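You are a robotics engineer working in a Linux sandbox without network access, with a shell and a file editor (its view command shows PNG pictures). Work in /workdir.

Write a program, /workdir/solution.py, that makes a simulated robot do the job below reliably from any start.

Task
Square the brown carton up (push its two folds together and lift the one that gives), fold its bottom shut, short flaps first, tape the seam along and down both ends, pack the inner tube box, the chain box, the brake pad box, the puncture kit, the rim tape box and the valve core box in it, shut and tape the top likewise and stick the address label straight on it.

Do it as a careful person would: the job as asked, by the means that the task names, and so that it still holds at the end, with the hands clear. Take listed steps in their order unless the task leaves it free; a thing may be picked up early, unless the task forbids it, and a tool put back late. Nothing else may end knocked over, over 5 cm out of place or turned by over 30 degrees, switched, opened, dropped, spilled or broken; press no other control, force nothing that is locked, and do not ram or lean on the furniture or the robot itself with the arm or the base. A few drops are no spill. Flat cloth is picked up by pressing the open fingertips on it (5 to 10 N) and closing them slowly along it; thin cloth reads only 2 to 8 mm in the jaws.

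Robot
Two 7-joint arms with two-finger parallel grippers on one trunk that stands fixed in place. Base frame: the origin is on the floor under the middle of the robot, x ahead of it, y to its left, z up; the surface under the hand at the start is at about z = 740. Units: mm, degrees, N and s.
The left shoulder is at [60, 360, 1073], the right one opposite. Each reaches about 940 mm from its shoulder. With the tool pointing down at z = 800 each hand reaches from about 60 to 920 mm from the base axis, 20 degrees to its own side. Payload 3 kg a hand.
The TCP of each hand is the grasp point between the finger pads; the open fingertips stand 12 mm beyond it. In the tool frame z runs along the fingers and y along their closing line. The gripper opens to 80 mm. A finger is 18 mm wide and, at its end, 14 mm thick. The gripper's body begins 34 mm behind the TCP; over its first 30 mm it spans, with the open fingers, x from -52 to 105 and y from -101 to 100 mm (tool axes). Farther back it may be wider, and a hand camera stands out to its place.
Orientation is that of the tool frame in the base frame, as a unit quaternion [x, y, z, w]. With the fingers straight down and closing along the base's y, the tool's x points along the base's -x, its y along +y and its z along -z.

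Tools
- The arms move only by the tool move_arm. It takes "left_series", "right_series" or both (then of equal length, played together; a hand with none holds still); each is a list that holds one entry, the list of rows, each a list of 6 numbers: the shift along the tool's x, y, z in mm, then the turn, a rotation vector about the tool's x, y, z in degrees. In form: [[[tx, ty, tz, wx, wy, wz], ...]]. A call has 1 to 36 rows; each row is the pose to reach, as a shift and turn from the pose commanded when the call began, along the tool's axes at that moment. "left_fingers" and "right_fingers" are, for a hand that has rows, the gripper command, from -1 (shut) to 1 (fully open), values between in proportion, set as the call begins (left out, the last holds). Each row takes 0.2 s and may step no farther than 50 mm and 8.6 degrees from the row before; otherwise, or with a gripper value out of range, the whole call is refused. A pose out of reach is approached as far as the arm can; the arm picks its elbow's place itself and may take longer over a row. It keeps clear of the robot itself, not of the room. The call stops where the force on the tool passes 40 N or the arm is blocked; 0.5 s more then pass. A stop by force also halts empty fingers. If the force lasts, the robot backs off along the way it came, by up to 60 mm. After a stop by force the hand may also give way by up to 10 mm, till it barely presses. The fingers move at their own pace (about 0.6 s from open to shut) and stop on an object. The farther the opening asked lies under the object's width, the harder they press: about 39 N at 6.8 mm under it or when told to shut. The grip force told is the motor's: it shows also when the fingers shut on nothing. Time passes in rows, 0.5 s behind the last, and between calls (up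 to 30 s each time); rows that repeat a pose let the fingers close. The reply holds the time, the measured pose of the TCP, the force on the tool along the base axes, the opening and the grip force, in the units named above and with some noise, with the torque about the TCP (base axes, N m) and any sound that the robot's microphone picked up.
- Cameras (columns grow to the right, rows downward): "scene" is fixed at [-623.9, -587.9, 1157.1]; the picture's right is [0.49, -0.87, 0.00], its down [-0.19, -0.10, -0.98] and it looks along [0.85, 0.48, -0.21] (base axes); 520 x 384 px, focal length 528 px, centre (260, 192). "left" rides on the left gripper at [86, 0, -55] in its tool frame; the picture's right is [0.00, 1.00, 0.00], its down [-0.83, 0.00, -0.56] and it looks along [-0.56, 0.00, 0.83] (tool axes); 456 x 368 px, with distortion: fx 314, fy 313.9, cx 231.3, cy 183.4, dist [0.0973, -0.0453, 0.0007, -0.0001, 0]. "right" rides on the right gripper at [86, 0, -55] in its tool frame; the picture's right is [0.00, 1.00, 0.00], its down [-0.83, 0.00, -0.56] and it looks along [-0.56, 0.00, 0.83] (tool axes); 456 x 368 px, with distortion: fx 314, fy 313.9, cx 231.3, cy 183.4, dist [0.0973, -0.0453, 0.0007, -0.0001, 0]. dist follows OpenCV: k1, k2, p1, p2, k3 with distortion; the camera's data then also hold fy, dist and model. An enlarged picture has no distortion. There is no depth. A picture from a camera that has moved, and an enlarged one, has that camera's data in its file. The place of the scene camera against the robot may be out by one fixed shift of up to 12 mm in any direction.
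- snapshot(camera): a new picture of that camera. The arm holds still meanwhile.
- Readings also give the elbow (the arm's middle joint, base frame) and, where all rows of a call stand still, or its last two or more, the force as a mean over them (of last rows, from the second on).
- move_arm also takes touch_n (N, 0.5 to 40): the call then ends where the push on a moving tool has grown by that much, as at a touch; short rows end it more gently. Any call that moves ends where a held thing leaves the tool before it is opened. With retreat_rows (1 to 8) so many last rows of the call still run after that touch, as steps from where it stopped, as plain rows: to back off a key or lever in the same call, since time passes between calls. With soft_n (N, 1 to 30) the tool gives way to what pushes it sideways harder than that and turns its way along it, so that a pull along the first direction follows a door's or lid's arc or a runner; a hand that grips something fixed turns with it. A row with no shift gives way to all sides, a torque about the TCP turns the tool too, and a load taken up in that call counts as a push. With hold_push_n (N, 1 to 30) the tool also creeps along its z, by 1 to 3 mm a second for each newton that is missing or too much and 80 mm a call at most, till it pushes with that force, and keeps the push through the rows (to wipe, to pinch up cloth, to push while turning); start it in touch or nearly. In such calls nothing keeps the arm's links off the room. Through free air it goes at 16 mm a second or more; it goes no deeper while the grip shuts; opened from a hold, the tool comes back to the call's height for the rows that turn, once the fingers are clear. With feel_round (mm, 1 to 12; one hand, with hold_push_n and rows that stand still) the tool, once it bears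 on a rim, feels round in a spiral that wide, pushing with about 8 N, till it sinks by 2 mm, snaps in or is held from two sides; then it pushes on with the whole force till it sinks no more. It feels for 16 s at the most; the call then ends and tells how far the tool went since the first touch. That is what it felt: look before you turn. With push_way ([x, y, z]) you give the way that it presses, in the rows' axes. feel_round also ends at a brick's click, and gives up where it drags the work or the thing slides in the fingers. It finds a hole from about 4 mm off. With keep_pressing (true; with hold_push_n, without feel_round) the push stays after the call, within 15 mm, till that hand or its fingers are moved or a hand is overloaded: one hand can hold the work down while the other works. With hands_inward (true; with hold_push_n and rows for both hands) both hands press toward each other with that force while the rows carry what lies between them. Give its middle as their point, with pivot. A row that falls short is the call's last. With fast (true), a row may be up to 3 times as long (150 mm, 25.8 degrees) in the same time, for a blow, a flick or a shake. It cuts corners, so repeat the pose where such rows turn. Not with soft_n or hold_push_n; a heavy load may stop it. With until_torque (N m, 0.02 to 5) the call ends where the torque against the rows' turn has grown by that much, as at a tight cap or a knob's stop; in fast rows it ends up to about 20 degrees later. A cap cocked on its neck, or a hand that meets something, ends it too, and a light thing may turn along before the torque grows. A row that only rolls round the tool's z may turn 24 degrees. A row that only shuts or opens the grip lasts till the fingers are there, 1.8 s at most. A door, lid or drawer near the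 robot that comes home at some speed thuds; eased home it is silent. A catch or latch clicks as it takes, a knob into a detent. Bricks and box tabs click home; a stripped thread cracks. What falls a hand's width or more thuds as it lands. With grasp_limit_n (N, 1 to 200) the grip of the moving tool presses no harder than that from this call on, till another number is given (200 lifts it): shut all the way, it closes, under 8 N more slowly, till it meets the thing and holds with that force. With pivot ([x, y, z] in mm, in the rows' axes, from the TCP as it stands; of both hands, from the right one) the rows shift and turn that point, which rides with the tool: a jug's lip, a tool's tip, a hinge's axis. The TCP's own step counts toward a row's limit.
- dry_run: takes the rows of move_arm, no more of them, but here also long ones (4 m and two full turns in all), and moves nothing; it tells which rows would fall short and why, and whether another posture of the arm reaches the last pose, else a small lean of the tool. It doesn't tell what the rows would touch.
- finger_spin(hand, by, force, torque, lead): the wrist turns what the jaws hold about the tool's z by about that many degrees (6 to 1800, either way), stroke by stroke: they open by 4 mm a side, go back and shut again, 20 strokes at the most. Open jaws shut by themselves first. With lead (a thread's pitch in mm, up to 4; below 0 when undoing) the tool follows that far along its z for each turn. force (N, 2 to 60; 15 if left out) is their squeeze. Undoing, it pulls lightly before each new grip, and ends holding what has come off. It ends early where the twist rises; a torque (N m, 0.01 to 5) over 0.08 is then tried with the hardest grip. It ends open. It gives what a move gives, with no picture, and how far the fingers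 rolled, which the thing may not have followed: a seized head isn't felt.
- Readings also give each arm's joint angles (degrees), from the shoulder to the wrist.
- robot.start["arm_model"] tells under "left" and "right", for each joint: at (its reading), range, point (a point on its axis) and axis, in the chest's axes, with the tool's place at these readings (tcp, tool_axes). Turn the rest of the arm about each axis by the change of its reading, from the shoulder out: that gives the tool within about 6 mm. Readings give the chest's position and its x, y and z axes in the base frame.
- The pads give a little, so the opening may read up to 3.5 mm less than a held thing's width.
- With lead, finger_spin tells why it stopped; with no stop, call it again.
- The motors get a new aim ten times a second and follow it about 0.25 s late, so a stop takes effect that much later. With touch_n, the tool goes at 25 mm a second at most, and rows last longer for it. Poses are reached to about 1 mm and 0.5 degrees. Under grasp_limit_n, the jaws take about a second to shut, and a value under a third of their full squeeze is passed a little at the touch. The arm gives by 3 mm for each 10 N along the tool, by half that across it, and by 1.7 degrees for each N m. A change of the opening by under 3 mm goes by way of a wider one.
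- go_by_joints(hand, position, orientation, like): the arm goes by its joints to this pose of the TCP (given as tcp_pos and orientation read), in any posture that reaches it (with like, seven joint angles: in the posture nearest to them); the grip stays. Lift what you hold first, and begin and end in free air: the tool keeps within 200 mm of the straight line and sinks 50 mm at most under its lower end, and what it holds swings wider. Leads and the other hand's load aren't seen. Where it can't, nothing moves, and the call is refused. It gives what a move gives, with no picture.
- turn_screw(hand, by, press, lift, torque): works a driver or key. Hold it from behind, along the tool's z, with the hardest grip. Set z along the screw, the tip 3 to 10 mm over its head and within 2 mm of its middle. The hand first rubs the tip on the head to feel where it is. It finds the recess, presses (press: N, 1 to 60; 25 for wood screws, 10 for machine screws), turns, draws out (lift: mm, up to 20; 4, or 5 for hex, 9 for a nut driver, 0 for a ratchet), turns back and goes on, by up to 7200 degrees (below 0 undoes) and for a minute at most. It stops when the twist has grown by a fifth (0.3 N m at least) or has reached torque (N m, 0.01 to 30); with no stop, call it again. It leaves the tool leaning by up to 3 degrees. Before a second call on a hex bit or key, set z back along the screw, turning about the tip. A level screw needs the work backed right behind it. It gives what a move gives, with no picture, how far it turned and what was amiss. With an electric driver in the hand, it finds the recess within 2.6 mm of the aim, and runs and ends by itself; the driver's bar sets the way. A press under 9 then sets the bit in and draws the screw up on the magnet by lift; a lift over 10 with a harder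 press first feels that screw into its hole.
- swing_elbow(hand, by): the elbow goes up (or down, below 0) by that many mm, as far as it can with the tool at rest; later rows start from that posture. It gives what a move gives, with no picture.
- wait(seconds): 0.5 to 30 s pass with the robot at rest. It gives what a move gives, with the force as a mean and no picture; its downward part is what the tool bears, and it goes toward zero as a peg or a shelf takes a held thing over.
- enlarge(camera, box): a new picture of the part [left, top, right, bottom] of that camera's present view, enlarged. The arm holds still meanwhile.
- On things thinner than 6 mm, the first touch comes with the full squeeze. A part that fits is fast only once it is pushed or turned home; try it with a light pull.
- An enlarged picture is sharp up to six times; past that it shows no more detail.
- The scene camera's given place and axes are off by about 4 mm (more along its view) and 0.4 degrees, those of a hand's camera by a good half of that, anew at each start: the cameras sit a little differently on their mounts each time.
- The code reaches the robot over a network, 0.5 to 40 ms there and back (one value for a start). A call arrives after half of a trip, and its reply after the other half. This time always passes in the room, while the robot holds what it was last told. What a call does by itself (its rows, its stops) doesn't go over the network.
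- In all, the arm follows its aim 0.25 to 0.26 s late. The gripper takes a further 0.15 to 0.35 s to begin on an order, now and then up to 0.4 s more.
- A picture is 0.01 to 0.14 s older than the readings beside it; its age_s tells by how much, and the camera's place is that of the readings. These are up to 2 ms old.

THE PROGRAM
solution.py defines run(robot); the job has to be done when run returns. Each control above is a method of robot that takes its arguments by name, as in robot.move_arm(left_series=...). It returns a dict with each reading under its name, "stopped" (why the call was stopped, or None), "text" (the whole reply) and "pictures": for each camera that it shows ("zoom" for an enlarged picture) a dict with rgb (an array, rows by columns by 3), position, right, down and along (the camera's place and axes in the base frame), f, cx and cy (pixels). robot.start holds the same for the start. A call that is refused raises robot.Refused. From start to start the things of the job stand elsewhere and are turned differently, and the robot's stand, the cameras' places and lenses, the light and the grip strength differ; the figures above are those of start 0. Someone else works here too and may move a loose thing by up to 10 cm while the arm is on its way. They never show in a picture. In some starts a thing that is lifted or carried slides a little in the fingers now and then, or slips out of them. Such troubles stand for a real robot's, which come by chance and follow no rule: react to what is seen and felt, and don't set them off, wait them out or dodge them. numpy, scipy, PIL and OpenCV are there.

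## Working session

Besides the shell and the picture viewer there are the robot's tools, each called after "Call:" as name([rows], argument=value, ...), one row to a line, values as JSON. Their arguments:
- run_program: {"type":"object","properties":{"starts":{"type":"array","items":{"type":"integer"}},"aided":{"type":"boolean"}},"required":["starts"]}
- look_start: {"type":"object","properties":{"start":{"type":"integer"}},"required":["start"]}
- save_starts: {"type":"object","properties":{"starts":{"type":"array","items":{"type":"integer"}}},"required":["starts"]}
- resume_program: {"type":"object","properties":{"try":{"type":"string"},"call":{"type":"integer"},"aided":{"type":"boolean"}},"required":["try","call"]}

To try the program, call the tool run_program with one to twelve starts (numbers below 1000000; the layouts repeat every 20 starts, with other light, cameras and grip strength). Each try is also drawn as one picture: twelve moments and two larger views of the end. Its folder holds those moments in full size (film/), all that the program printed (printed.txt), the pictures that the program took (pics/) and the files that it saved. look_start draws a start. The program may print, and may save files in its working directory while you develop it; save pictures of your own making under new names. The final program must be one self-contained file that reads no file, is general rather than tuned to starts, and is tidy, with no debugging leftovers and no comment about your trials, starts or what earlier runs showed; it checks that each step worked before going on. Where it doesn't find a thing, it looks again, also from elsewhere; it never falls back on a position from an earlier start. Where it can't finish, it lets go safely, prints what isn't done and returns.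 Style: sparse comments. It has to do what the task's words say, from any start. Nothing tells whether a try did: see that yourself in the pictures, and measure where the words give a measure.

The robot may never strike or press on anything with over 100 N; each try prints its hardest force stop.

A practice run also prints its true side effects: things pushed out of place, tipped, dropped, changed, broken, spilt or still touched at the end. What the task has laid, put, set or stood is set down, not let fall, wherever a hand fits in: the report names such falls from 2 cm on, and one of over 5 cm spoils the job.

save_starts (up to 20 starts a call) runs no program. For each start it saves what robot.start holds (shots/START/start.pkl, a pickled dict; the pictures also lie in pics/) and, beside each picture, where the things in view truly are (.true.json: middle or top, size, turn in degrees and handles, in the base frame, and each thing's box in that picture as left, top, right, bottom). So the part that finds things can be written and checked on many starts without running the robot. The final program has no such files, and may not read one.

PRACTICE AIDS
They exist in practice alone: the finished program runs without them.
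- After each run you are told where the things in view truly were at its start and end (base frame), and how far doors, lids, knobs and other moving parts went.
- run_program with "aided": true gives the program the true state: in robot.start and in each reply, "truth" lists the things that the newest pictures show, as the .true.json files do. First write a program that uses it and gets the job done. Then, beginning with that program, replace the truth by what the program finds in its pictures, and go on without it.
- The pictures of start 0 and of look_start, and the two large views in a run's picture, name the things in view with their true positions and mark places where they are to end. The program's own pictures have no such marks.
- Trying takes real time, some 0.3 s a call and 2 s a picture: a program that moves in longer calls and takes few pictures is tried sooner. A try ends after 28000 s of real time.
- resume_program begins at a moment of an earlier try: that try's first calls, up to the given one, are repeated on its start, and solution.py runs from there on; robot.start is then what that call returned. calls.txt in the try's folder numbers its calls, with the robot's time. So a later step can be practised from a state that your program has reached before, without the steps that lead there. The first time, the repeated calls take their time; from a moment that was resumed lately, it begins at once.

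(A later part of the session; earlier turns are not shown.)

View /workdir/tmp/m.png

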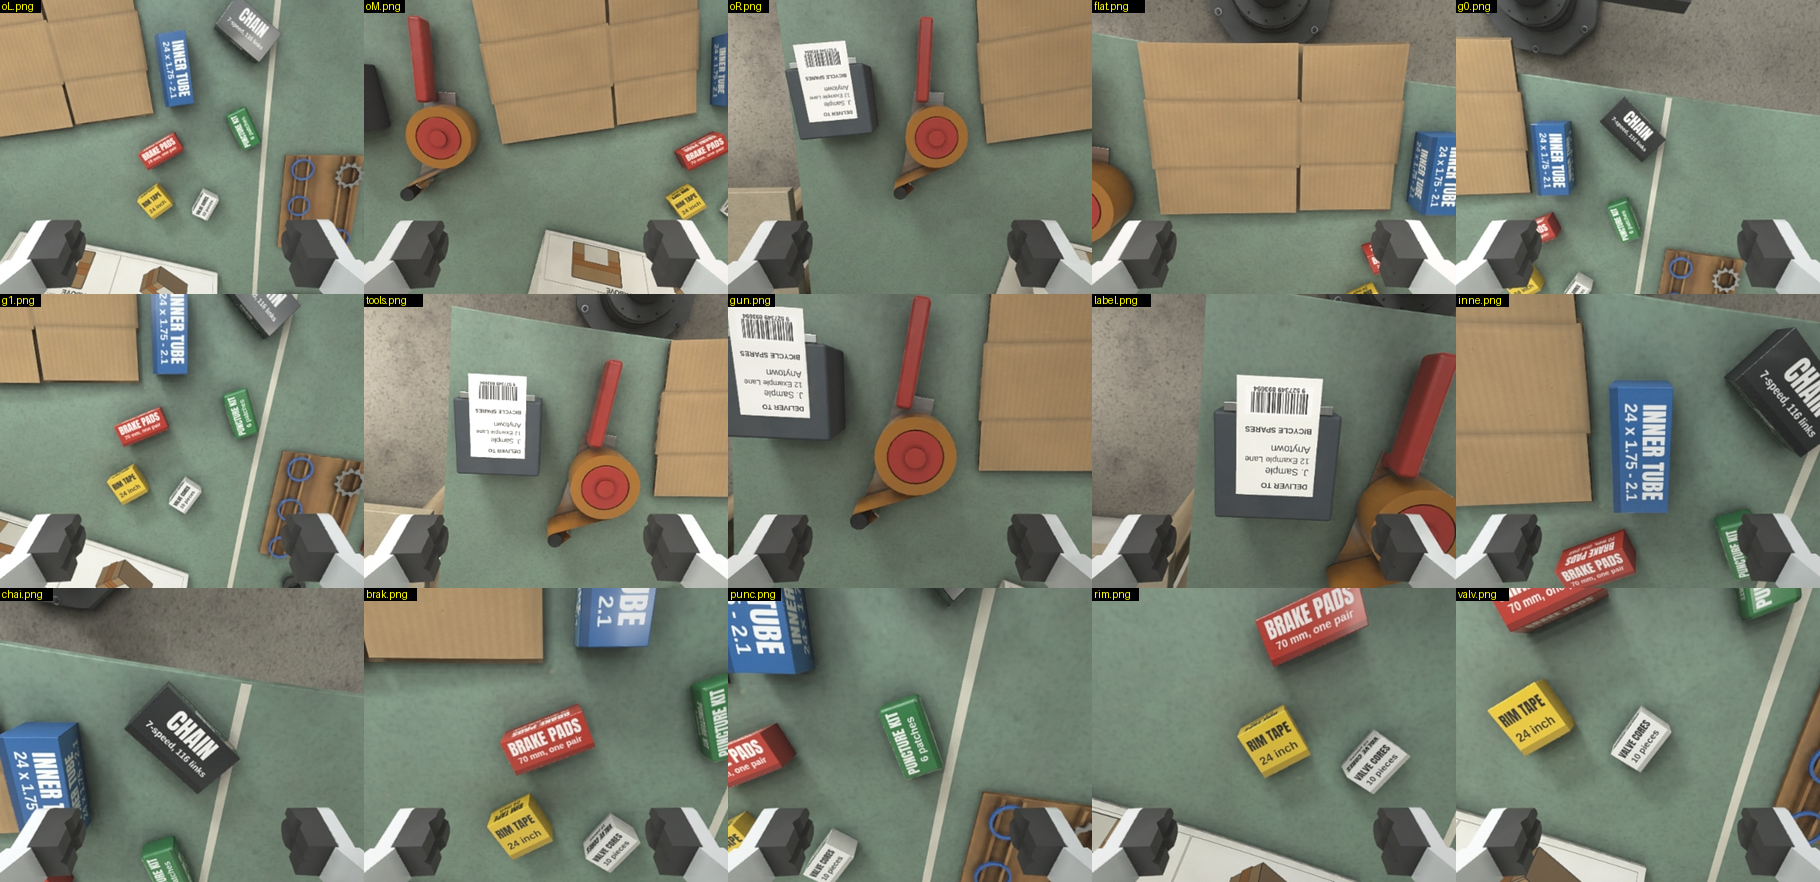

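```bash
cd /workdir; ls; ls dev tmp runs | head -150; wc -l dev/*
```

```text
dev
pics
runs
shots
solution.py
start0
tmp
dev:
base.py
e1.py
kin.py
mk.sh
sq.py
vis.py

runs:
002_start1
003_start2
004_start2
005_start2
006_start2
007_start2
008_start2
009_start2
010_start2
011_start2
012_start2
013_start2
014_start2
015_start2
016_start2
017_start2
018_start2
019_start2
020_start2
021_start2
022_start2
023_start2
024_start2
025_start2
026_start2
027_start2
028_start2
029_start2
030_start2
031_start2
032_start2
033_start2
034_start2
035_start2
036_start2
037_start2
038_start2
039_start2
040_start2
041_start2
042_start2
043_start2
044_start2
045_start2
046_start2
047_start2
048_start2
049_start2
050_start0

tmp:
h.py
k1.py
k2.py
lay.py
m.png
m2.png
mont.py
o1
o2
p.sh
pk.py
pk2.py
v.sh
  111 dev/base.py
   23 dev/e1.py
   46 dev/kin.py
    7 dev/mk.sh
  258 dev/sq.py
   23 dev/vis.py
  468 total
```

```bash
cd /workdir; cat dev/base.py; cat dev/vis.py; cat dev/kin.py; cat dev/mk.sh
```

```text
import numpy as np, cv2, json
from scipy.spatial.transform import Rotation as Rot
np.set_printoptions(precision=1, suppress=True, linewidth=160)
A=lambda *v: np.array(v,float)
X,Y,Z=np.eye(3)
def unit(v):
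    v=np.asarray(v,float); return v/np.linalg.norm(v)
def rot(axis,deg): return Rot.from_rotvec(unit(axis)*np.radians(deg)).as_matrix()
def frame(z,x):
    z=unit(z); x=unit(x-z*np.dot(x,z)); return np.column_stack([x,np.cross(z,x),z])
DOWN=frame(-Z,-X)
def angle(R): return np.degrees(Rot.from_matrix(R).magnitude())
class Abort(Exception): pass
class Bot:
    def __init__(s,robot):
        s.r=robot; s.cmd={}; s.take(robot.start)
        for h in('left','right'): s.cmd[h]=s.pose(h)
    def take(s,rep):
        if 'left_tcp_pos' in rep: s.last=rep
        if rep.get('truth'): s.truth=rep['truth']
        return rep
    def pose(s,h): return A(*s.last[h+'_tcp_pos']),Rot.from_quat(s.last[h+'_orientation']).as_matrix()
    def force(s,h): return A(*s.last[h+'_ft_force'])
    def gap(s,h): return s.last[h+'_finger_gap']
    def show(s,tag='',hs=('left','right')):
        for h in hs:
            p,R=s.pose(h); print(tag,h,p,'z',np.round(R[:,2],2).tolist(),'F',s.force(h),'T',s.last[h+'_torque'],'gap',s.gap(h),s.last[h+'_grasp_force'],'q',np.round(s.last[h+'_joint angles']).astype(int).tolist(),'|',s.last.get('stopped'))
    def move(s,left=None,right=None,lf=None,rf=None,step=40,turn=7.5,hold=0,**kw):
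        W={h:(w if isinstance(w,list) else [w]) for h,w in(('left',left),('right',right)) if w is not None}
        for h,f in (('left',lf),('right',rf)):
            if f is not None and h not in W: W[h]=[s.cmd[h]]
        n=max(len(w) for w in W.values())
        for h in W: W[h]=[s.cmd[h]]+W[h]+[W[h][-1]]*(n-len(W[h]))
        P={h:[] for h in W}
        for i in range(n):
            k=max(1,int(np.ceil(max(max(np.linalg.norm(w[i+1][0]-w[i][0])/step,angle(w[i][1].T@w[i+1][1])/turn) for w in W.values())-1e-6)))
            for h,w in W.items():
                rv=Rot.from_matrix(w[i][1].T@w[i+1][1]).as_rotvec()
                for j in range(1,k+1):
                    P[h].append((w[i][0]+(w[i+1][0]-w[i][0])*j/k,w[i][1]@Rot.from_rotvec(rv*j/k).as_matrix()))
        for h in P: P[h]+=[P[h][-1]]*hold
        N=len(next(iter(P.values())))
        i=0
        while i<N:
            m=36
            for h in P:
                for j,(p,R) in enumerate(P[h][i:i+36]):
                    if angle(s.cmd[h][1].T@R)>170: m=min(m,max(j,1));break
            args=dict(kw)
            for h,f in(('left',lf),('right',rf)):
                if h not in P: continue
                p0,R0=s.cmd[h]
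                args[h+'_series']=[[[float(v) for v in np.r_[R0.T@(p-p0),Rot.from_matrix(R0.T@R).as_rotvec(degrees=True)]] for p,R in P[h][i:i+m]]]
                if f is not None: args[h+'_fingers']=float(np.clip(f/40-1,-1,1))
            rep=s.take(s.r.move_arm(**args))
            for h in P:
                s.cmd[h]=P[h][min(i+m,N)-1]
                p,R=s.pose(h)
                if rep['stopped'] or np.linalg.norm(p-s.cmd[h][0])>12 or angle(R.T@s.cmd[h][1])>5 or 'hold_push_n' in kw or 'soft_n' in kw:
                    F=R.T@s.force(h)
                    if not rep['stopped']: print('SHORT',h,p-s.cmd[h][0],angle(R.T@s.cmd[h][1]),np.round(s.last[h+'_joint angles']))
                    s.cmd[h]=(p-R@(F*A(.15,.15,.3))*(np.linalg.norm(F)>2),R)
            if rep['stopped']:
                print('STOP',rep['stopped'][:90])
                if 'touch_n' not in kw and not getattr(s,'lax',0): s.show(); tr(s,name='stop'); raise Abort
                return rep
            i+=m
        return rep
    def snap(s,cam,name=None,box=None):
        rep=s.r.enlarge(camera=cam,box=box) if box else s.r.snapshot(camera=cam)
        s.take(rep)
        pic=rep['pictures']['zoom' if box else cam]
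        if name: cv2.imwrite(name+'.png',np.ascontiguousarray(pic['rgb'][:,:,::-1])); json.dump({k:(np.asarray(v).tolist()) for k,v in pic.items() if k!='rgb'},open(name+'.json','w'))
        return pic
CAMP=A(86,0,-55); CAMA=unit(A(-.5614,0,.8275))
def campose(eye,target,down):
    al=unit(target-eye); d=unit(down-al*np.dot(down,al)); r=np.cross(d,al)
    C=np.column_stack([r,d,al]); Ct=np.column_stack([Y,np.cross(CAMA,Y),CAMA])
    R=C@Ct.T
    return eye-R@CAMP,R
def tr(b,*keys,cam='scene',name=None):
    b.snap(cam,name)
    o=[]
    for t in b.truth:
        n=t['name']
        if n=='brown carton': o.append('C%s y%s t%s'%(t['centre'],t['yaw'],t['tilt']))
        elif 'now' in t: o.append('%s=%g'%(''.join(w[0] for w in n.split()[2:]),t['now']))
        elif any(k in n for k in keys): o.append('%s%s y%s t%s'%(n,t.get('centre'),t.get('yaw'),t.get('tilt')))
    print('   ',' '.join(sorted(o)))
def FF(b,tag=''):
    print(tag,'L',b.pose('left')[0],b.force('left'),'R',b.pose('right')[0],b.force('right'))
def tip(p,R): return (A(*p)-12*R[:,2],R)
def mul(a,b): return a[0]+a[1]@b[0],a[1]@b[1]
def inv(a): return -a[1].T@a[0],a[1].T
def gunR(travel,lean):
    a=-Z*np.cos(np.radians(lean))-travel*np.sin(np.radians(lean)); b=-travel*np.cos(np.radians(lean))+Z*np.sin(np.radians(lean))
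    return np.column_stack([a,b,np.cross(a,b)])
def gun_grip(al=22):
    z=A(np.sin(np.radians(al)),0,-np.cos(np.radians(al)))
    return (A(-194,31.5,1),frame(z,X))
sind=lambda a: np.sin(np.radians(a)); cosd=lambda a: np.cos(np.radians(a))
def lean(out,t):
    return frame(-Z*cosd(t)-out*sind(t),out*cosd(t)-Z*sind(t))
def touch(p,R,at): return (p-R@A(*at),R)
import builtins
_log=open('log.txt','w')
def print(*a,**k): builtins.print(*a,**k,file=_log,flush=True)
def rest(R,pts,p,n):
    q=np.array(pts,float)@R.T; m=q.mean(0)
    return p-m+n*(m@n-(q@n).min()),R
def tip_pts(y0,y1): return [(x,y,12) for x in(-9,9) for y in(y0,y1)]
def cam_axes(pic): return A(*pic['position']),np.column_stack([pic['right'],pic['down'],pic['along']])
def intrinsics(pic):
    return np.array([[pic['f'],0,pic['cx']],[0,pic.get('fy',pic['f']),pic['cy']],[0,0,1.]]),np.array(pic.get('dist',[0]*5),float)
def project(pic,P):
    c,R=cam_axes(pic); K,D=intrinsics(pic)
    Q=(np.asarray(P,float).reshape(-1,3)-c)@R
    n=Q[:,:2]/np.maximum(Q[:,2:],1e-3); r2=np.minimum((n**2).sum(1,keepdims=True),1.3)
    x,y=n[:,:1],n[:,1:]
    n=n*(1+D[0]*r2+D[1]*r2**2+D[4]*r2**3)+np.hstack([2*D[2]*x*y+D[3]*(r2+2*x*x),D[2]*(r2+2*y*y)+2*D[3]*x*y])*(r2<1.3)
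    return (n*[K[0,0],K[1,1]]+K[:2,2]).reshape(np.shape(P)[:-1]+(2,))
def rays(pic,uv):
    c,R=cam_axes(pic); K,D=intrinsics(pic)
    n=cv2.undistortPoints(np.asarray(uv,float).reshape(-1,1,2),K,D).reshape(-1,2)
    d=np.c_[n,np.ones(len(n))]@R.T
    return c,d/np.linalg.norm(d,axis=1,keepdims=True)
def on_plane(pic,uv,p0,n=Z):
    c,d=rays(pic,uv)
    if np.isscalar(p0): p0=A(0,0,p0)
    return c+d*(((p0-c)@n)/(d@n))[:,None]
def ortho(pic,origin,u,v,nu,nv,res=1.):
    a,b=np.meshgrid(np.arange(nu)*res,np.arange(nv)*res)
    uv=project(pic,origin+a[...,None]*u+b[...,None]*v).astype(np.float32)
    return cv2.remap(np.ascontiguousarray(pic['rgb']),uv[...,0],uv[...,1],cv2.INTER_LINEAR)
def skew(a): return np.array([[0,-a[2],a[1]],[a[2],0,-a[0]],[-a[1],a[0],0]])
class Arm:
    def __init__(s,start,h):
        m=start['arm_model'][h]; c=A(*start['chest position'])
        s.at=A(*m['at']); s.lo,s.hi=np.array(m['range']).T
        s.pt=np.array(m['point'])+c; s.ax=np.array([unit(a) for a in m['axis']])
        s.K=[skew(a) for a in s.ax]; s.K2=[k@k for k in s.K]
        s.tcp=A(*m['tcp'])+c; T=np.array(m['tool_axes']); s.R=frame(T[2],T[0])
    def fk(s,q):
        R=np.eye(3); t=np.zeros(3); P=[]; W=[]
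        for i,a in enumerate(np.radians(q-s.at)):
            P.append(R@s.pt[i]+t); W.append(R@s.ax[i])
            R=R@(np.eye(3)+np.sin(a)*s.K[i]+(1-np.cos(a))*s.K2[i]); t=P[-1]-R@s.pt[i]
        return R@s.tcp+t,R@s.R,np.array(P),np.array(W)
    def ik(s,pose,q,n=60,pull=.15):
        q=np.array(q,float); mid=(s.lo+s.hi)/2; half=(s.hi-s.lo)/2
        for k in range(n):
            p,R,P,W=s.fk(q)
            e=np.r_[(pose[0]-p)/300,Rot.from_matrix(pose[1]@R.T).as_rotvec()]
            J=np.vstack([np.cross(W,p-P).T/300,W.T])
            Ji=J.T@np.linalg.inv(J@J.T+1e-3*np.eye(6))
            u=(q-mid)/half
            g=-pull*(u**5+A(0,0,.5,0,0,0,0)*u)*(k<n-8)
            d=Ji@e+g-Ji@(J@g)
            d*=min(1,.35/np.abs(d).max())
            q=np.clip(q+np.degrees(d),s.lo+1,s.hi-1)
            if np.abs(d).max()<2e-3 and np.abs(e).max()<3e-3: break
        return q,np.linalg.norm(e)*300
    def margin(s,q): return min((q-s.lo).min(),(s.hi-q).min())
    def solve(s,pose):
        d=pose[0]-pose[1][:,2]*207-s.pt[0]; az=np.degrees(np.arctan2(d[1],d[0]))*s.ax[0][2]
        out=[]
        for q5 in (0,-90,90):
            for q7 in (-150,-45,60):
                q,e=s.ik(pose,A(az,0,0,110,q5,60,q7))
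                if e<3 and not any(np.abs(q-o).max()<15 for o in out): out.append(q)
        return sorted(out,key=lambda q:-s.margin(q))
def go(b,h,pose,like=None):
    import pickle
    arm=Arm(b.r.start if 'arm_model' in b.r.start else pickle.load(open('/workdir/shots/2/start.pkl','rb')),h)
    if like is None: q=arm.solve(pose)[0]
    else: q=arm.ik(pose,A(*like))[0]
    rep=b.take(b.r.go_by_joints(hand=h,position=[float(v) for v in pose[0]],orientation=[float(v) for v in Rot.from_matrix(pose[1]).as_quat()],like=[float(v) for v in q]))
    b.cmd[h]=pose if not rep['stopped'] else b.pose(h)
    if rep['stopped']: print('GO',rep['stopped'])
    return rep
#!/bin/bash
cd /workdir; cat dev/base.py dev/vis.py dev/kin.py "$@" | sed 's/^def run(robot)/def run0(robot)/' > solution.py
cat >> solution.py <<'Q'
def run(robot):
    try: run0(robot)
    except Abort: print('aborted')
Q
```

```bash
cd /workdir; cat dev/sq.py
```

```text
def square(b,F,over=134):
    def L(th,ph,hy,pre=0,dz=0):
        t=np.clip(th-ph-48,0,70)
        return mul(F,touch(A(-15,hy+220*cosd(ph)+3.5*sind(min(th,90))-pre,2.5+220*sind(ph)+dz),lean(Y,t),(-9,0,12)))
    def R(th,ph,hy,pre=0,dz=0):
        return mul(F,touch(A(-20,hy-150*cosd(th-ph)+pre,4.6+150*sind(th-ph)+dz),rot(X,10+ph)@DOWN,(0,-20,12)))
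    b.move(left=L(2,0,-110,-6,110),right=R(2,0,-110,-6,110),lf=40,rf=40)
    b.move(left=L(2,0,-110,-6,8),right=R(2,0,-110,-6,8),step=20)
    b.move(left=L(2,0,-110,-6),right=R(2,0,-110,-6),step=4,hold=2)
    b.move(left=L(2,0,-110,7),right=R(2,0,-110,7),step=2,hold=2)
    def S(th): return th,np.interp(th,[35,60,80,100,130,160],[0,17,28,35,42,40]),np.interp(th,[0,40,100,130],[-110,-135,-190,-210]),np.interp(th,[8,20,60,90],[7,3.5,2,1])
    for ths in ((4,6,8,11,14,17,20,25,30,35),range(40,101,5),list(range(105,over,5))+[over]):
        b.move(left=[L(*S(t)) for t in ths],right=[R(*S(t)) for t in ths],step=10,hold=2); FF(b,ths[-1]); tr(b,name='a%d'%ths[-1])
    P=[(140,34,-210,1),(130,28,-212,1),(120,21,-214,1),(110,14,-216,1),(101,8,-218,1)]
    b.move(left=[L(*p) for p in P],right=[R(*p) for p in P],step=10,hold=2); FF(b); tr(b,name='b')
    b.move(left=L(92,5,-220,-8),right=R(92,5,-220,-12,8),step=4)
    b.move(left=L(92,5,-220,-12,100),right=R(92,5,-220,-70,50)); tr(b,name='d')
def turn1(b,C,goal):
    w0=-35
    def H(s,pre,dz=0): return touch(A(0,s*(113.5-pre),38+dz),rot(Y,w0)@lean(s*Y,50),(-9,0,12))
    def both(Ts,pre,dz=0,**kw):
        return b.move(left=[mul(T,H(1,pre,dz)) for T in Ts],right=[mul(T,H(-1,pre,dz)) for T in Ts],**kw)
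    both([C],-55,70,lf=50,rf=50); both([C],-50); pre=2
    for k in range(4):
        both([C],pre,step=8,hold=3); f=(b.force('left')-b.force('right'))@C[1][:,1]/2
        if f>11: break
        pre+=(13-f)/3.2
    FF(b,'sq'); tr(b,name='t0')
    end=(goal[0]+A(0,0,126.5),goal[1]@rot(Y,90))
    P0=mul(C,(A(0,0,38),np.eye(3)))[0]; P1=mul(end,(A(0,0,38),np.eye(3)))[0]
    Ts=[(C[0]+70*Z,C[1])]
    for k in np.linspace(0,1,13)[1:]:
        R=C[1]@Rot.from_rotvec(k*Rot.from_matrix(C[1].T@end[1]).as_rotvec()).as_matrix()
        p=P0+(P1-P0)*k; p[2]=P0[2]+70
        Ts.append((p-R@A(0,0,38),R))
    both(Ts,pre,step=25); FF(b,'turned'); tr(b,name='t1')
    both([(end[0]+6*Z,end[1])],pre,step=20); both([end],pre,step=3,hold=2); FF(b,'down')
    both([end],-15,step=6)
    b.move(left=(b.cmd['left'][0]+A(0,30,130),b.cmd['left'][1]),right=(b.cmd['right'][0]+A(0,-30,130),b.cmd['right'][1])); tr(b,name='t2')
    b.show()
def up(q,d): return q[0]+d*Z,q[1]
def longs(b,C,rim,tops=(20,40,60,90)):
    def H(s,al,r=45,off=0):
        n=s*Y*cosd(al)+Z*sind(al); d=-s*Y*sind(al)+Z*cosd(al)
        return mul(C,rest(lean(s*Y,25),tip_pts(-30,30),A(0,s*75,rim)+r*d+(3.5+off)*n,n))
    b.move(left=H(1,0,150,30),right=H(-1,0,150,30),lf=60,rf=60)
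    b.move(left=H(1,0,45,20),right=H(-1,0,45,20)); tr(b,name='l0')
    a0=0
    for top in tops:
        al=list(range(a0,top,10))+[top]; a0=top
        b.move(left=[H(1,a) for a in al],right=[H(-1,a) for a in al],step=8,hold=4); FF(b,top); tr(b,name='l%d'%top)
    return H
def shortH(C,rim):
    def H(s,al,r=None,off=0):
        if r is None: r=np.interp(al,[110,150],[42,33])
        n=s*Y*cosd(al)+Z*sind(al); d=-s*Y*sind(al)+Z*cosd(al)
        return mul(C,rest(rot(X,-15*s)@DOWN,tip_pts(-s*40,-s*54),A(0,s*110,rim)+r*d+(1+off)*n,n))
    return H
GT=(A(-182,31.5,2),gun_grip(10)[1])
def holdpose(C,rim,x,dz): return mul(C,touch(A(x,0,rim+3.5+dz),DOWN,(0,0,12)))
def pickgun(b,G):
    p,R=mul(G,GT); R0=rot(X,-8)@R
    go(b,'right',(p+100*Z,R0),like=[0,16,8,160,-24,5,-148])
    b.move(right=(p,R0),step=15,rf=50); b.move(rf=0,hold=5); b.show(hs=['right'])
    b.move(right=(p+300*Z,R0),step=15,hold=2); tr(b,'gun')
    return (GT[0],G[1].T@R0)
def holdflaps(b,C,rim,x,a0=44):
    r=(75+3.5*cosd(a0)-40)/sind(a0)
    b.move(left=holdpose(C,rim,x,80),lf=80)
    for al in (a0,54,65,77,90):
        y=75-r*sind(al)+3.5*cosd(al); h=r*cosd(al)+3.5*sind(al)-3.5
        b.move(left=holdpose(C,rim,x,h-1.5*(al>a0)),lf=2*y); FF(b,al); tr(b,name='h%d'%al)
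    for dz in (-4,-6):
        b.move(left=holdpose(C,rim,x,dz),hold=2); FF(b,dz); tr(b,name='h')
def longH(C,rim):
    def H(s,al,r=45,off=0):
        n=s*Y*cosd(al)+Z*sind(al); d=-s*Y*sind(al)+Z*cosd(al)
        return mul(C,rest(lean(s*Y,25),tip_pts(-30,30),A(0,s*75,rim)+r*d+(3.5+off)*n,n))
    return H
GT=(A(-184,33,2),frame(-Z,-X))
def holdpose(C,rim,x,dz): return mul(C,touch(A(x,0,rim+3.5+dz),lean(X,0),(0,0,12)))
def pickgun(b,G):
    p,R=mul(G,GT); R0=rot(G[1][:,0],-8)@R
    b.move(right=(p+100*Z,R0),rf=50)
    b.move(right=(p,R0),step=15); b.move(rf=0,hold=5); b.show(hs=['right'])
    b.move(right=(p+60*Z,R0),step=15,hold=2); tr(b,'gun'); b.show(hs=['right'])
    b.move(right=(p+300*Z,R0))
def yawto(b,C,D,z):
    G=(A(0,-76.75,z),lean(X,0))
    b.move(left=up(mul(C,G),60),lf=40)
    b.move(left=mul(C,G),step=20); b.move(lf=0,hold=4)
    rv=Rot.from_matrix(C[1].T@D[1]).as_rotvec()
    Ts=[(C[0]+(D[0]-C[0])*k+1*Z,C[1]@Rot.from_rotvec(rv*k).as_matrix()) for k in np.linspace(0,1,10)]
    b.move(left=[mul(T,G) for T in Ts]+[mul(D,G)],hold=2); b.move(lf=40,hold=3); tr(b,name='y')
    b.move(left=up(mul(D,G),70))
def sync(b):
    for h in('left','right'):
        p,R=b.pose(h); F=R.T@b.force(h); b.cmd[h]=(p-R@(F*A(.15,.15,.3))*(np.linalg.norm(F)>6),R)
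def az(a): return A(cosd(a),sind(a),0)
def between(C,D,k): return C[0]+(D[0]-C[0])*k,C[1]@Rot.from_rotvec(k*Rot.from_matrix(C[1].T@D[1]).as_rotvec()).as_matrix()
def endH(C,s,h,t,pre):
    e=-9 if t<90 else 9
    return mul(C,touch(A(s*(113.5-pre),0,h-e),lean(s*X,t),(e,0,12)))
def clamp(b,C,h,t,want=12):
    b.move(left=up(endH(C,1,h,t,-25),90),right=up(endH(C,-1,h,t,-25),90),lf=50,rf=50)
    b.move(left=endH(C,1,h,t,-20),right=endH(C,-1,h,t,-20)); pre=2
    for k in range(4):
        b.move(left=endH(C,1,h,t,pre),right=endH(C,-1,h,t,pre),step=8,hold=2); f=(b.force('left')-b.force('right'))@C[1][:,0]/2
        if f>want-1: break
        pre+=(want+1-f)/3.2
    FF(b,'clamp'); return pre
def yaw2(b,C,D,h):
    pre=clamp(b,C,h,20)
    Ts=[up(between(C,D,k),4) for k in np.linspace(0,1,8)]+[D]
    b.move(left=[endH(T,1,h,20,pre) for T in Ts],right=[endH(T,-1,h,20,pre) for T in Ts],step=20,hold=1); FF(b)
    b.move(left=endH(D,1,h,20,-25),right=endH(D,-1,h,20,-25),step=10); tr(b)
def flip(b,C,goal,h=112):
    pre=clamp(b,C,h,68); b.show()
    p0=C[0]+h*Z; p1=goal+(179-h)*Z; L=[];R=[]
    def add(p,w,t,pr=pre):
        Rw=C[1]@rot(X,w); T=(p-Rw@(h*Z),Rw); L.append(endH(T,1,h,t,pr)); R.append(endH(T,-1,h,t,pr))
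    for k in np.linspace(0,1,25):
        p=p0+(p1-p0)*k; p[2]=C[0][2]+190; add(p,180*k,np.interp(k,[0,.3,.7,1],[68,90,90,115]))
    b.move(left=L[:13],right=R[:13],turn=6); b.show(); tr(b,name='f1')
    b.move(left=L[13:],right=R[13:],turn=6); b.show(); tr(b,name='f2'); L=[];R=[]
    add(p1+6*Z,180,115); b.move(left=L[-1],right=R[-1],step=20); add(p1-Z,180,115); b.move(left=L[-1],right=R[-1],step=3,hold=1); b.show()
    add(p1,180,115,-25); b.move(left=L[-1],right=R[-1],step=8); tr(b,name='f3')
    b.move(left=[up(L[-1],160),(goal+A(0,220,300),DOWN)],right=[up(R[-1],160),(goal+A(0,-220,300),DOWN)]); b.show()
def putgun(b,G):
    p,R=mul(G,GT); R0=rot(G[1][:,0],-8)@R
    b.move(right=(p+300*Z,R0)); b.move(right=(p+25*Z,R0),step=30)
    b.move(right=(p-8*Z,R0),step=5,touch_n=6); b.move(rf=55,hold=3); b.move(right=up(b.cmd['right'],150)); tr(b,'gun',cam='right')
SIDE={'long':(Y,75,101,76),'short':(X,110,97,72)}
def splay(b,C,kind,top):
    ax,hw,rim,L=SIDE[kind]
    def H(s,a,off=0,dz=0):
        o=s*ax; n=-o*cosd(a)+Z*sind(a); d=o*sind(a)+Z*cosd(a)
        return up(mul(C,rest(lean(o,15),tip_pts(-27,27),o*hw+rim*Z+(L-20)*d+off*n,n)),dz)
    b.move(left=H(1,0,12,70),right=H(-1,0,12,70),lf=26,rf=26)
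    b.move(left=H(1,0,12),right=H(-1,0,12),step=25)
    for al in (range(0,61,10),list(range(70,top,10))+[top]):
        b.move(left=[H(1,a) for a in al],right=[H(-1,a) for a in al],step=12,hold=2); FF(b,al[-1]); tr(b,name=kind+'%d'%al[-1])
    al=range(top,40,-15)
    b.move(left=[H(1,a) for a in al]+[H(1,45,0,90)],right=[H(-1,a) for a in al]+[H(-1,45,0,90)],step=25); tr(b,name=kind+'z')
def run_home(b,C):
    b.move(left=(C[0]+A(0,230,320),DOWN),right=(C[0]+A(0,-230,320),DOWN))
GOODS={'puncture kit':((75,40,22),(-52,-32,8),18,8,-4,24),'rim tape box':((50,50,24),(-56,36,8),22,16,18,-12),
 'valve core box':((50,34,24),(49,39,8),20,16,18,-12),'brake pad box':((78,36,30),(50,-31,8),18,8,2,25),
 'inner tube box':((115,50,42),(0,0,8),0,8,8,0),'chain box':((95,55,28),(0,0,50),0,4,4,0)}
def pack(b,C,name,xy,yaw,dep=12):
    (L,W,H),(x,y,z0),r,p,p0,off=GOODS[name]
    Rb=min((rot(Z,yaw+s*90) for s in(1,-1)),key=lambda R:angle(R.T@C[1]))
    G=touch(A(0,off,H/2-dep),lean(Y,-p0),(0,0,12)); P=mul((A(*xy,740+H/2),Rb),G)
    b.move(left=[(A(*P[0][:2],980),P[1])],lf=min(W+22,80)); b.move(left=P,step=30); b.move(lf=0,hold=4); g=b.gap('left')
    Rp=rot(Y,-r*np.sign(x))@lean(Y,-p)@G[1].T
    zc=z0+(np.abs(Rp[2])@A(W,L,H))/2
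    Q=mul(mul(C,(A(x,y,zc),Rp)),G)
    b.move(left=[(A(*P[0][:2],980),P[1]),(A(*Q[0][:2],980),Q[1]),up(Q,28)],step=30); tr(b,name[:4],name='p_'+name[:4])
    b.move(left=up(Q,-3),step=3,touch_n=3); print(name,'gap',g,'above',b.pose('left')[0][2]-Q[0][2],b.force('left')); b.snap('left','h_'+name[:4]); 
    z1=[t['centre'] for t in b.truth if t['name']==name]
    b.move(lf=W+8,hold=3); b.move(left=(A(*b.cmd['left'][0][:2],980),Q[1]),step=30); b.snap('left','q_'+name[:4])
    for t in b.truth:
        if t['name']==name: print('  ',z1,t['centre'],C[1].T@(A(*t['centre'])-C[0]),t['yaw'],t['tilt'])
        if t['name']=='brown carton inside': print('  ',t)
def shorts(b,C,rim,a0,top=160):
    def H(s,al,off=0,dz=0):
        o=s*X; n=o*cosd(al)+Z*sind(al); d=-o*sind(al)+Z*cosd(al); h=o*110+rim*Z
        R=frame(-Z*cosd(15)-o*sind(15),Y)
        if al<0: q=touch(h+72*d+(1+off)*n,R,(0,-s*58,-10))
        else: q=rest(R,tip_pts(-s*40,-s*54),h+np.interp(al,[0,30,110,150],[50,42,42,33])*d+(1+off)*n,n)
        return up(mul(C,q),dz)
    def out(q,s,d): return q[0]+s*d*C[1][:,0],q[1]
    b.move(left=out(H(1,a0,0,90),1,18),right=out(H(-1,a0,0,90),-1,18),lf=80,rf=80)
    b.move(left=out(H(1,a0),1,18),right=out(H(-1,a0),-1,18),step=25)
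    for al in (range(a0,0,8),list(range(5,top,10))+[top]):
        if len(al): b.move(left=[H(1,a) for a in al],right=[H(-1,a) for a in al],step=10,hold=2); FF(b,al[-1]); tr(b,name='s%d'%al[-1])
    al=range(top,69,-15)
    b.move(left=[H(1,a) for a in al]+[H(1,70,0,120)],right=[H(-1,a) for a in al]+[H(-1,70,0,120)],step=20); tr(b,name='sz')
def longs(b,C,rim,a0):
    def H(s,al,off=0,dz=0):
        o=s*Y; n=o*cosd(al)+Z*sind(al); d=-o*sind(al)+Z*cosd(al); h=o*75+rim*Z; R=lean(o,25)
        if al<-25: q=touch(h+76*d+(3.5+off)*n,R,(-9,0,-10))
        else: q=rest(R,tip_pts(-30,30),h+np.interp(al,[-25,10],[54,45])*d+(3.5+off)*n,n)
        return up(mul(C,q),dz)
    def out(q,s,d): return q[0]+s*d*C[1][:,1],q[1]
    b.move(left=out(H(1,a0,0,90),1,18),right=out(H(-1,a0,0,90),-1,18),lf=60,rf=60)
    b.move(left=out(H(1,a0),1,18),right=out(H(-1,a0),-1,18),step=25)
    for al in (range(a0,0,8),range(0,91,10)):
        if len(al): b.move(left=[H(1,a) for a in al],right=[H(-1,a) for a in al],step=10,hold=2); FF(b,al[-1]); tr(b,name='l%d'%al[-1])
    b.move(left=H(1,90,-3.5),right=H(-1,90,-3.5),hold=2); FF(b); tr(b)
    b.move(left=[H(1,a) for a in(70,50,30)]+[H(1,30,20,80)],right=[H(-1,a) for a in(70,50,30)]+[H(-1,30,20,80)],step=15); tr(b,name='lz')
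def tape(b,D,rim):
    def Gp(x,z,ln): return mul(mul(D,(A(x,0,rim+z),gunR(-X,ln))),GT)
    def F(): return D[1].T@(b.force('right')+4.2*Z)
    def rep(tag):
        g=mul(inv(D),mul(b.pose('right'),inv(GT))); print(tag,g[0]-rim*Z,'F',F(),'T %.2f'%(D[1].T@A(*b.last['right_torque']))[1],'L',D[1].T@b.force('left'),b.gap('right'))
    b.move(right=[mul(mul(D,(A(140,-100,rim+63),gunR(-X,0))),GT),Gp(150,30,0),Gp(140,-52,0)],step=25)
    x=132; b.move(right=Gp(x,-52,0),hold=2); rep('in')
    while F()[0]<4 and x>112:
        x-=2.5; b.move(right=Gp(x,-52,0),hold=1); rep(x)
    b.move(right=Gp(x,0,0),step=8,hold=1); rep('up')
    b.move(right=[Gp(x-9+9*cosd(a),3.5+9.5*sind(a),0) for a in range(0,91,15)],step=5,hold=1); rep('arc'); tr(b)
    z=13
    for xx in (100,88,76):
        b.move(right=Gp(xx,z,0),step=6,hold=1); rep(xx); z-=(8-F()[2])/3
    b.move(left=up(b.cmd['left'],60)); tr(b)
    HP=lambda dz: mul(D,rest(lean(Y,45),tip_pts(-30,30),A(20,58,rim+3.5+dz),Z))
    b.move(left=[mul(D,(A(-40,110,rim+83),lean(az(45),20))),HP(40)],lf=50); b.move(left=HP(-7),step=8,hold=1); tr(b,name='ta')
    for xx,ln in ((40,0),(0,10),(-40,25),(-80,42),(-104,56)):
        b.move(right=Gp(xx,z,ln),step=8,hold=1); rep(xx); z-=(8-F()[2])/3
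    b.move(right=[Gp(x,z,56) for x,z in((-112,11),(-124,12),(-134,6),(-135,-27))],step=4,hold=1); rep('corner'); x=-135
    while F()[0]>-2.5 and x<-115:
        x+=1.5; b.move(right=Gp(x,-27,56),hold=1); rep(x)
    for z in(-21,-27,-34,-42,-50):
        b.move(right=Gp(x,z,56),step=6,hold=1); rep(z); x+=np.clip((4+F()[0])/4,-2,.7)
    b.show(hs=['right'])
    for ln in (50,44,40,36,32,28,24,20):
        b.move(right=Gp(x,-50,ln),turn=2,hold=1); rep(ln)
        if F()[0]<-7: x+=(5+F()[0])/1.6
    b.move(right=Gp(-160,-50,20),step=5,hold=1); rep('out')
    b.move(right=Gp(-160,83,20),step=15,hold=1); rep('up'); tr(b,name='tb')
    b.move(left=up(b.cmd['left'],80))
def longH(C,rim):
    def H(s,al,off=0,dz=0,out=0):
        o=s*Y; n=o*cosd(al)+Z*sind(al); d=-o*sind(al)+Z*cosd(al); h=o*75+rim*Z; R=lean(o,28)
        if al<-28: q=touch(h+76*d+(3.5+off)*n,R,(-9,0,-18))
        else: q=rest(R,tip_pts(-30,30),h+np.interp(al,[-28,10],[46,45])*d+(3.5+off)*n,n)
        return mul(C,(q[0]+dz*Z+out*o,q[1]))
    return H
def longs_top(b,C,rim=101,a0=-66):
    H=longH(C,rim)
    P=lambda dz: mul(C,rest(lean(Y,8),tip_pts(-40,40),A(0,48,100.5+dz),Z))
    b.move(left=P(70),right=H(-1,a0,0,100,30),lf=80,rf=60)
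    b.move(left=P(-4),step=12,hold=1); FF(b); tr(b,name='k0')
    for h,s in(('right',-1),('left',1)):
        if s>0: b.move(left=[P(90),H(s,a0,0,100,30)],lf=60)
        b.move(**{h:H(s,a0,0,0,30)},step=25); tr(b,name='k%s0'%h)
        for al in (range(a0,-40,8),range(-40,0,8),range(0,91,10)):
            b.move(**{h:[H(s,a) for a in al]},step=10,hold=2); FF(b,al[-1]); tr(b,name='k%s%d'%(h,al[-1]+100))
        b.move(**{h:H(s,90,-3.5)},hold=2); FF(b); tr(b)
    b.move(left=[H(1,a) for a in(70,50,30)]+[H(1,30,20,80)],right=[H(-1,a) for a in(70,50,30)]+[H(-1,30,20,80)],step=15); tr(b,name='kz')
def carry(b,C,D,rim):
    def H(T,s,pre,dz=0): return mul(T,touch(A(0,s*(78.5-pre),rim-22+dz),lean(s*Y,25),(-9,0,12)))
    b.move(left=H(C,1,-25,60),right=H(C,-1,-25,60),lf=80,rf=80); b.move(left=H(C,1,-15),right=H(C,-1,-15),step=25); pre=2
    for k in range(4):
        b.move(left=H(C,1,pre),right=H(C,-1,pre),step=8,hold=2); f=(b.force('left')-b.force('right'))@C[1][:,1]/2
        if f>11: break
        pre+=(13-f)/3.2
    FF(b,'clamp %.1f'%pre); tr(b,name='c0')
    Ts=[up(between(C,D,k),5) for k in np.linspace(0,1,8)]+[D]
    b.move(left=[H(T,1,pre) for T in Ts],right=[H(T,-1,pre) for T in Ts],step=20,hold=1); FF(b); b.show()
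    b.move(left=H(D,1,-12),right=H(D,-1,-12),step=8); b.move(left=H(D,1,-12,130),right=H(D,-1,-12,130)); tr(b,name='c1')
def labR(th,ps):
    c=A(sind(th),0,cosd(th)); u=A(-cosd(th),0,sind(th))
    return frame(-cosd(ps)*u+sind(ps)*Y,sind(ps)*u+cosd(ps)*Y)
def lab(b,tag):
    b.snap('left',tag)
    print(tag,b.pose('right')[0],b.force('right'),b.gap('right'),[(t['centre'],t['size'],t['yaw'],t['tilt'],t['foot_top_z']) for t in b.truth if t['name']=='address label'])
```

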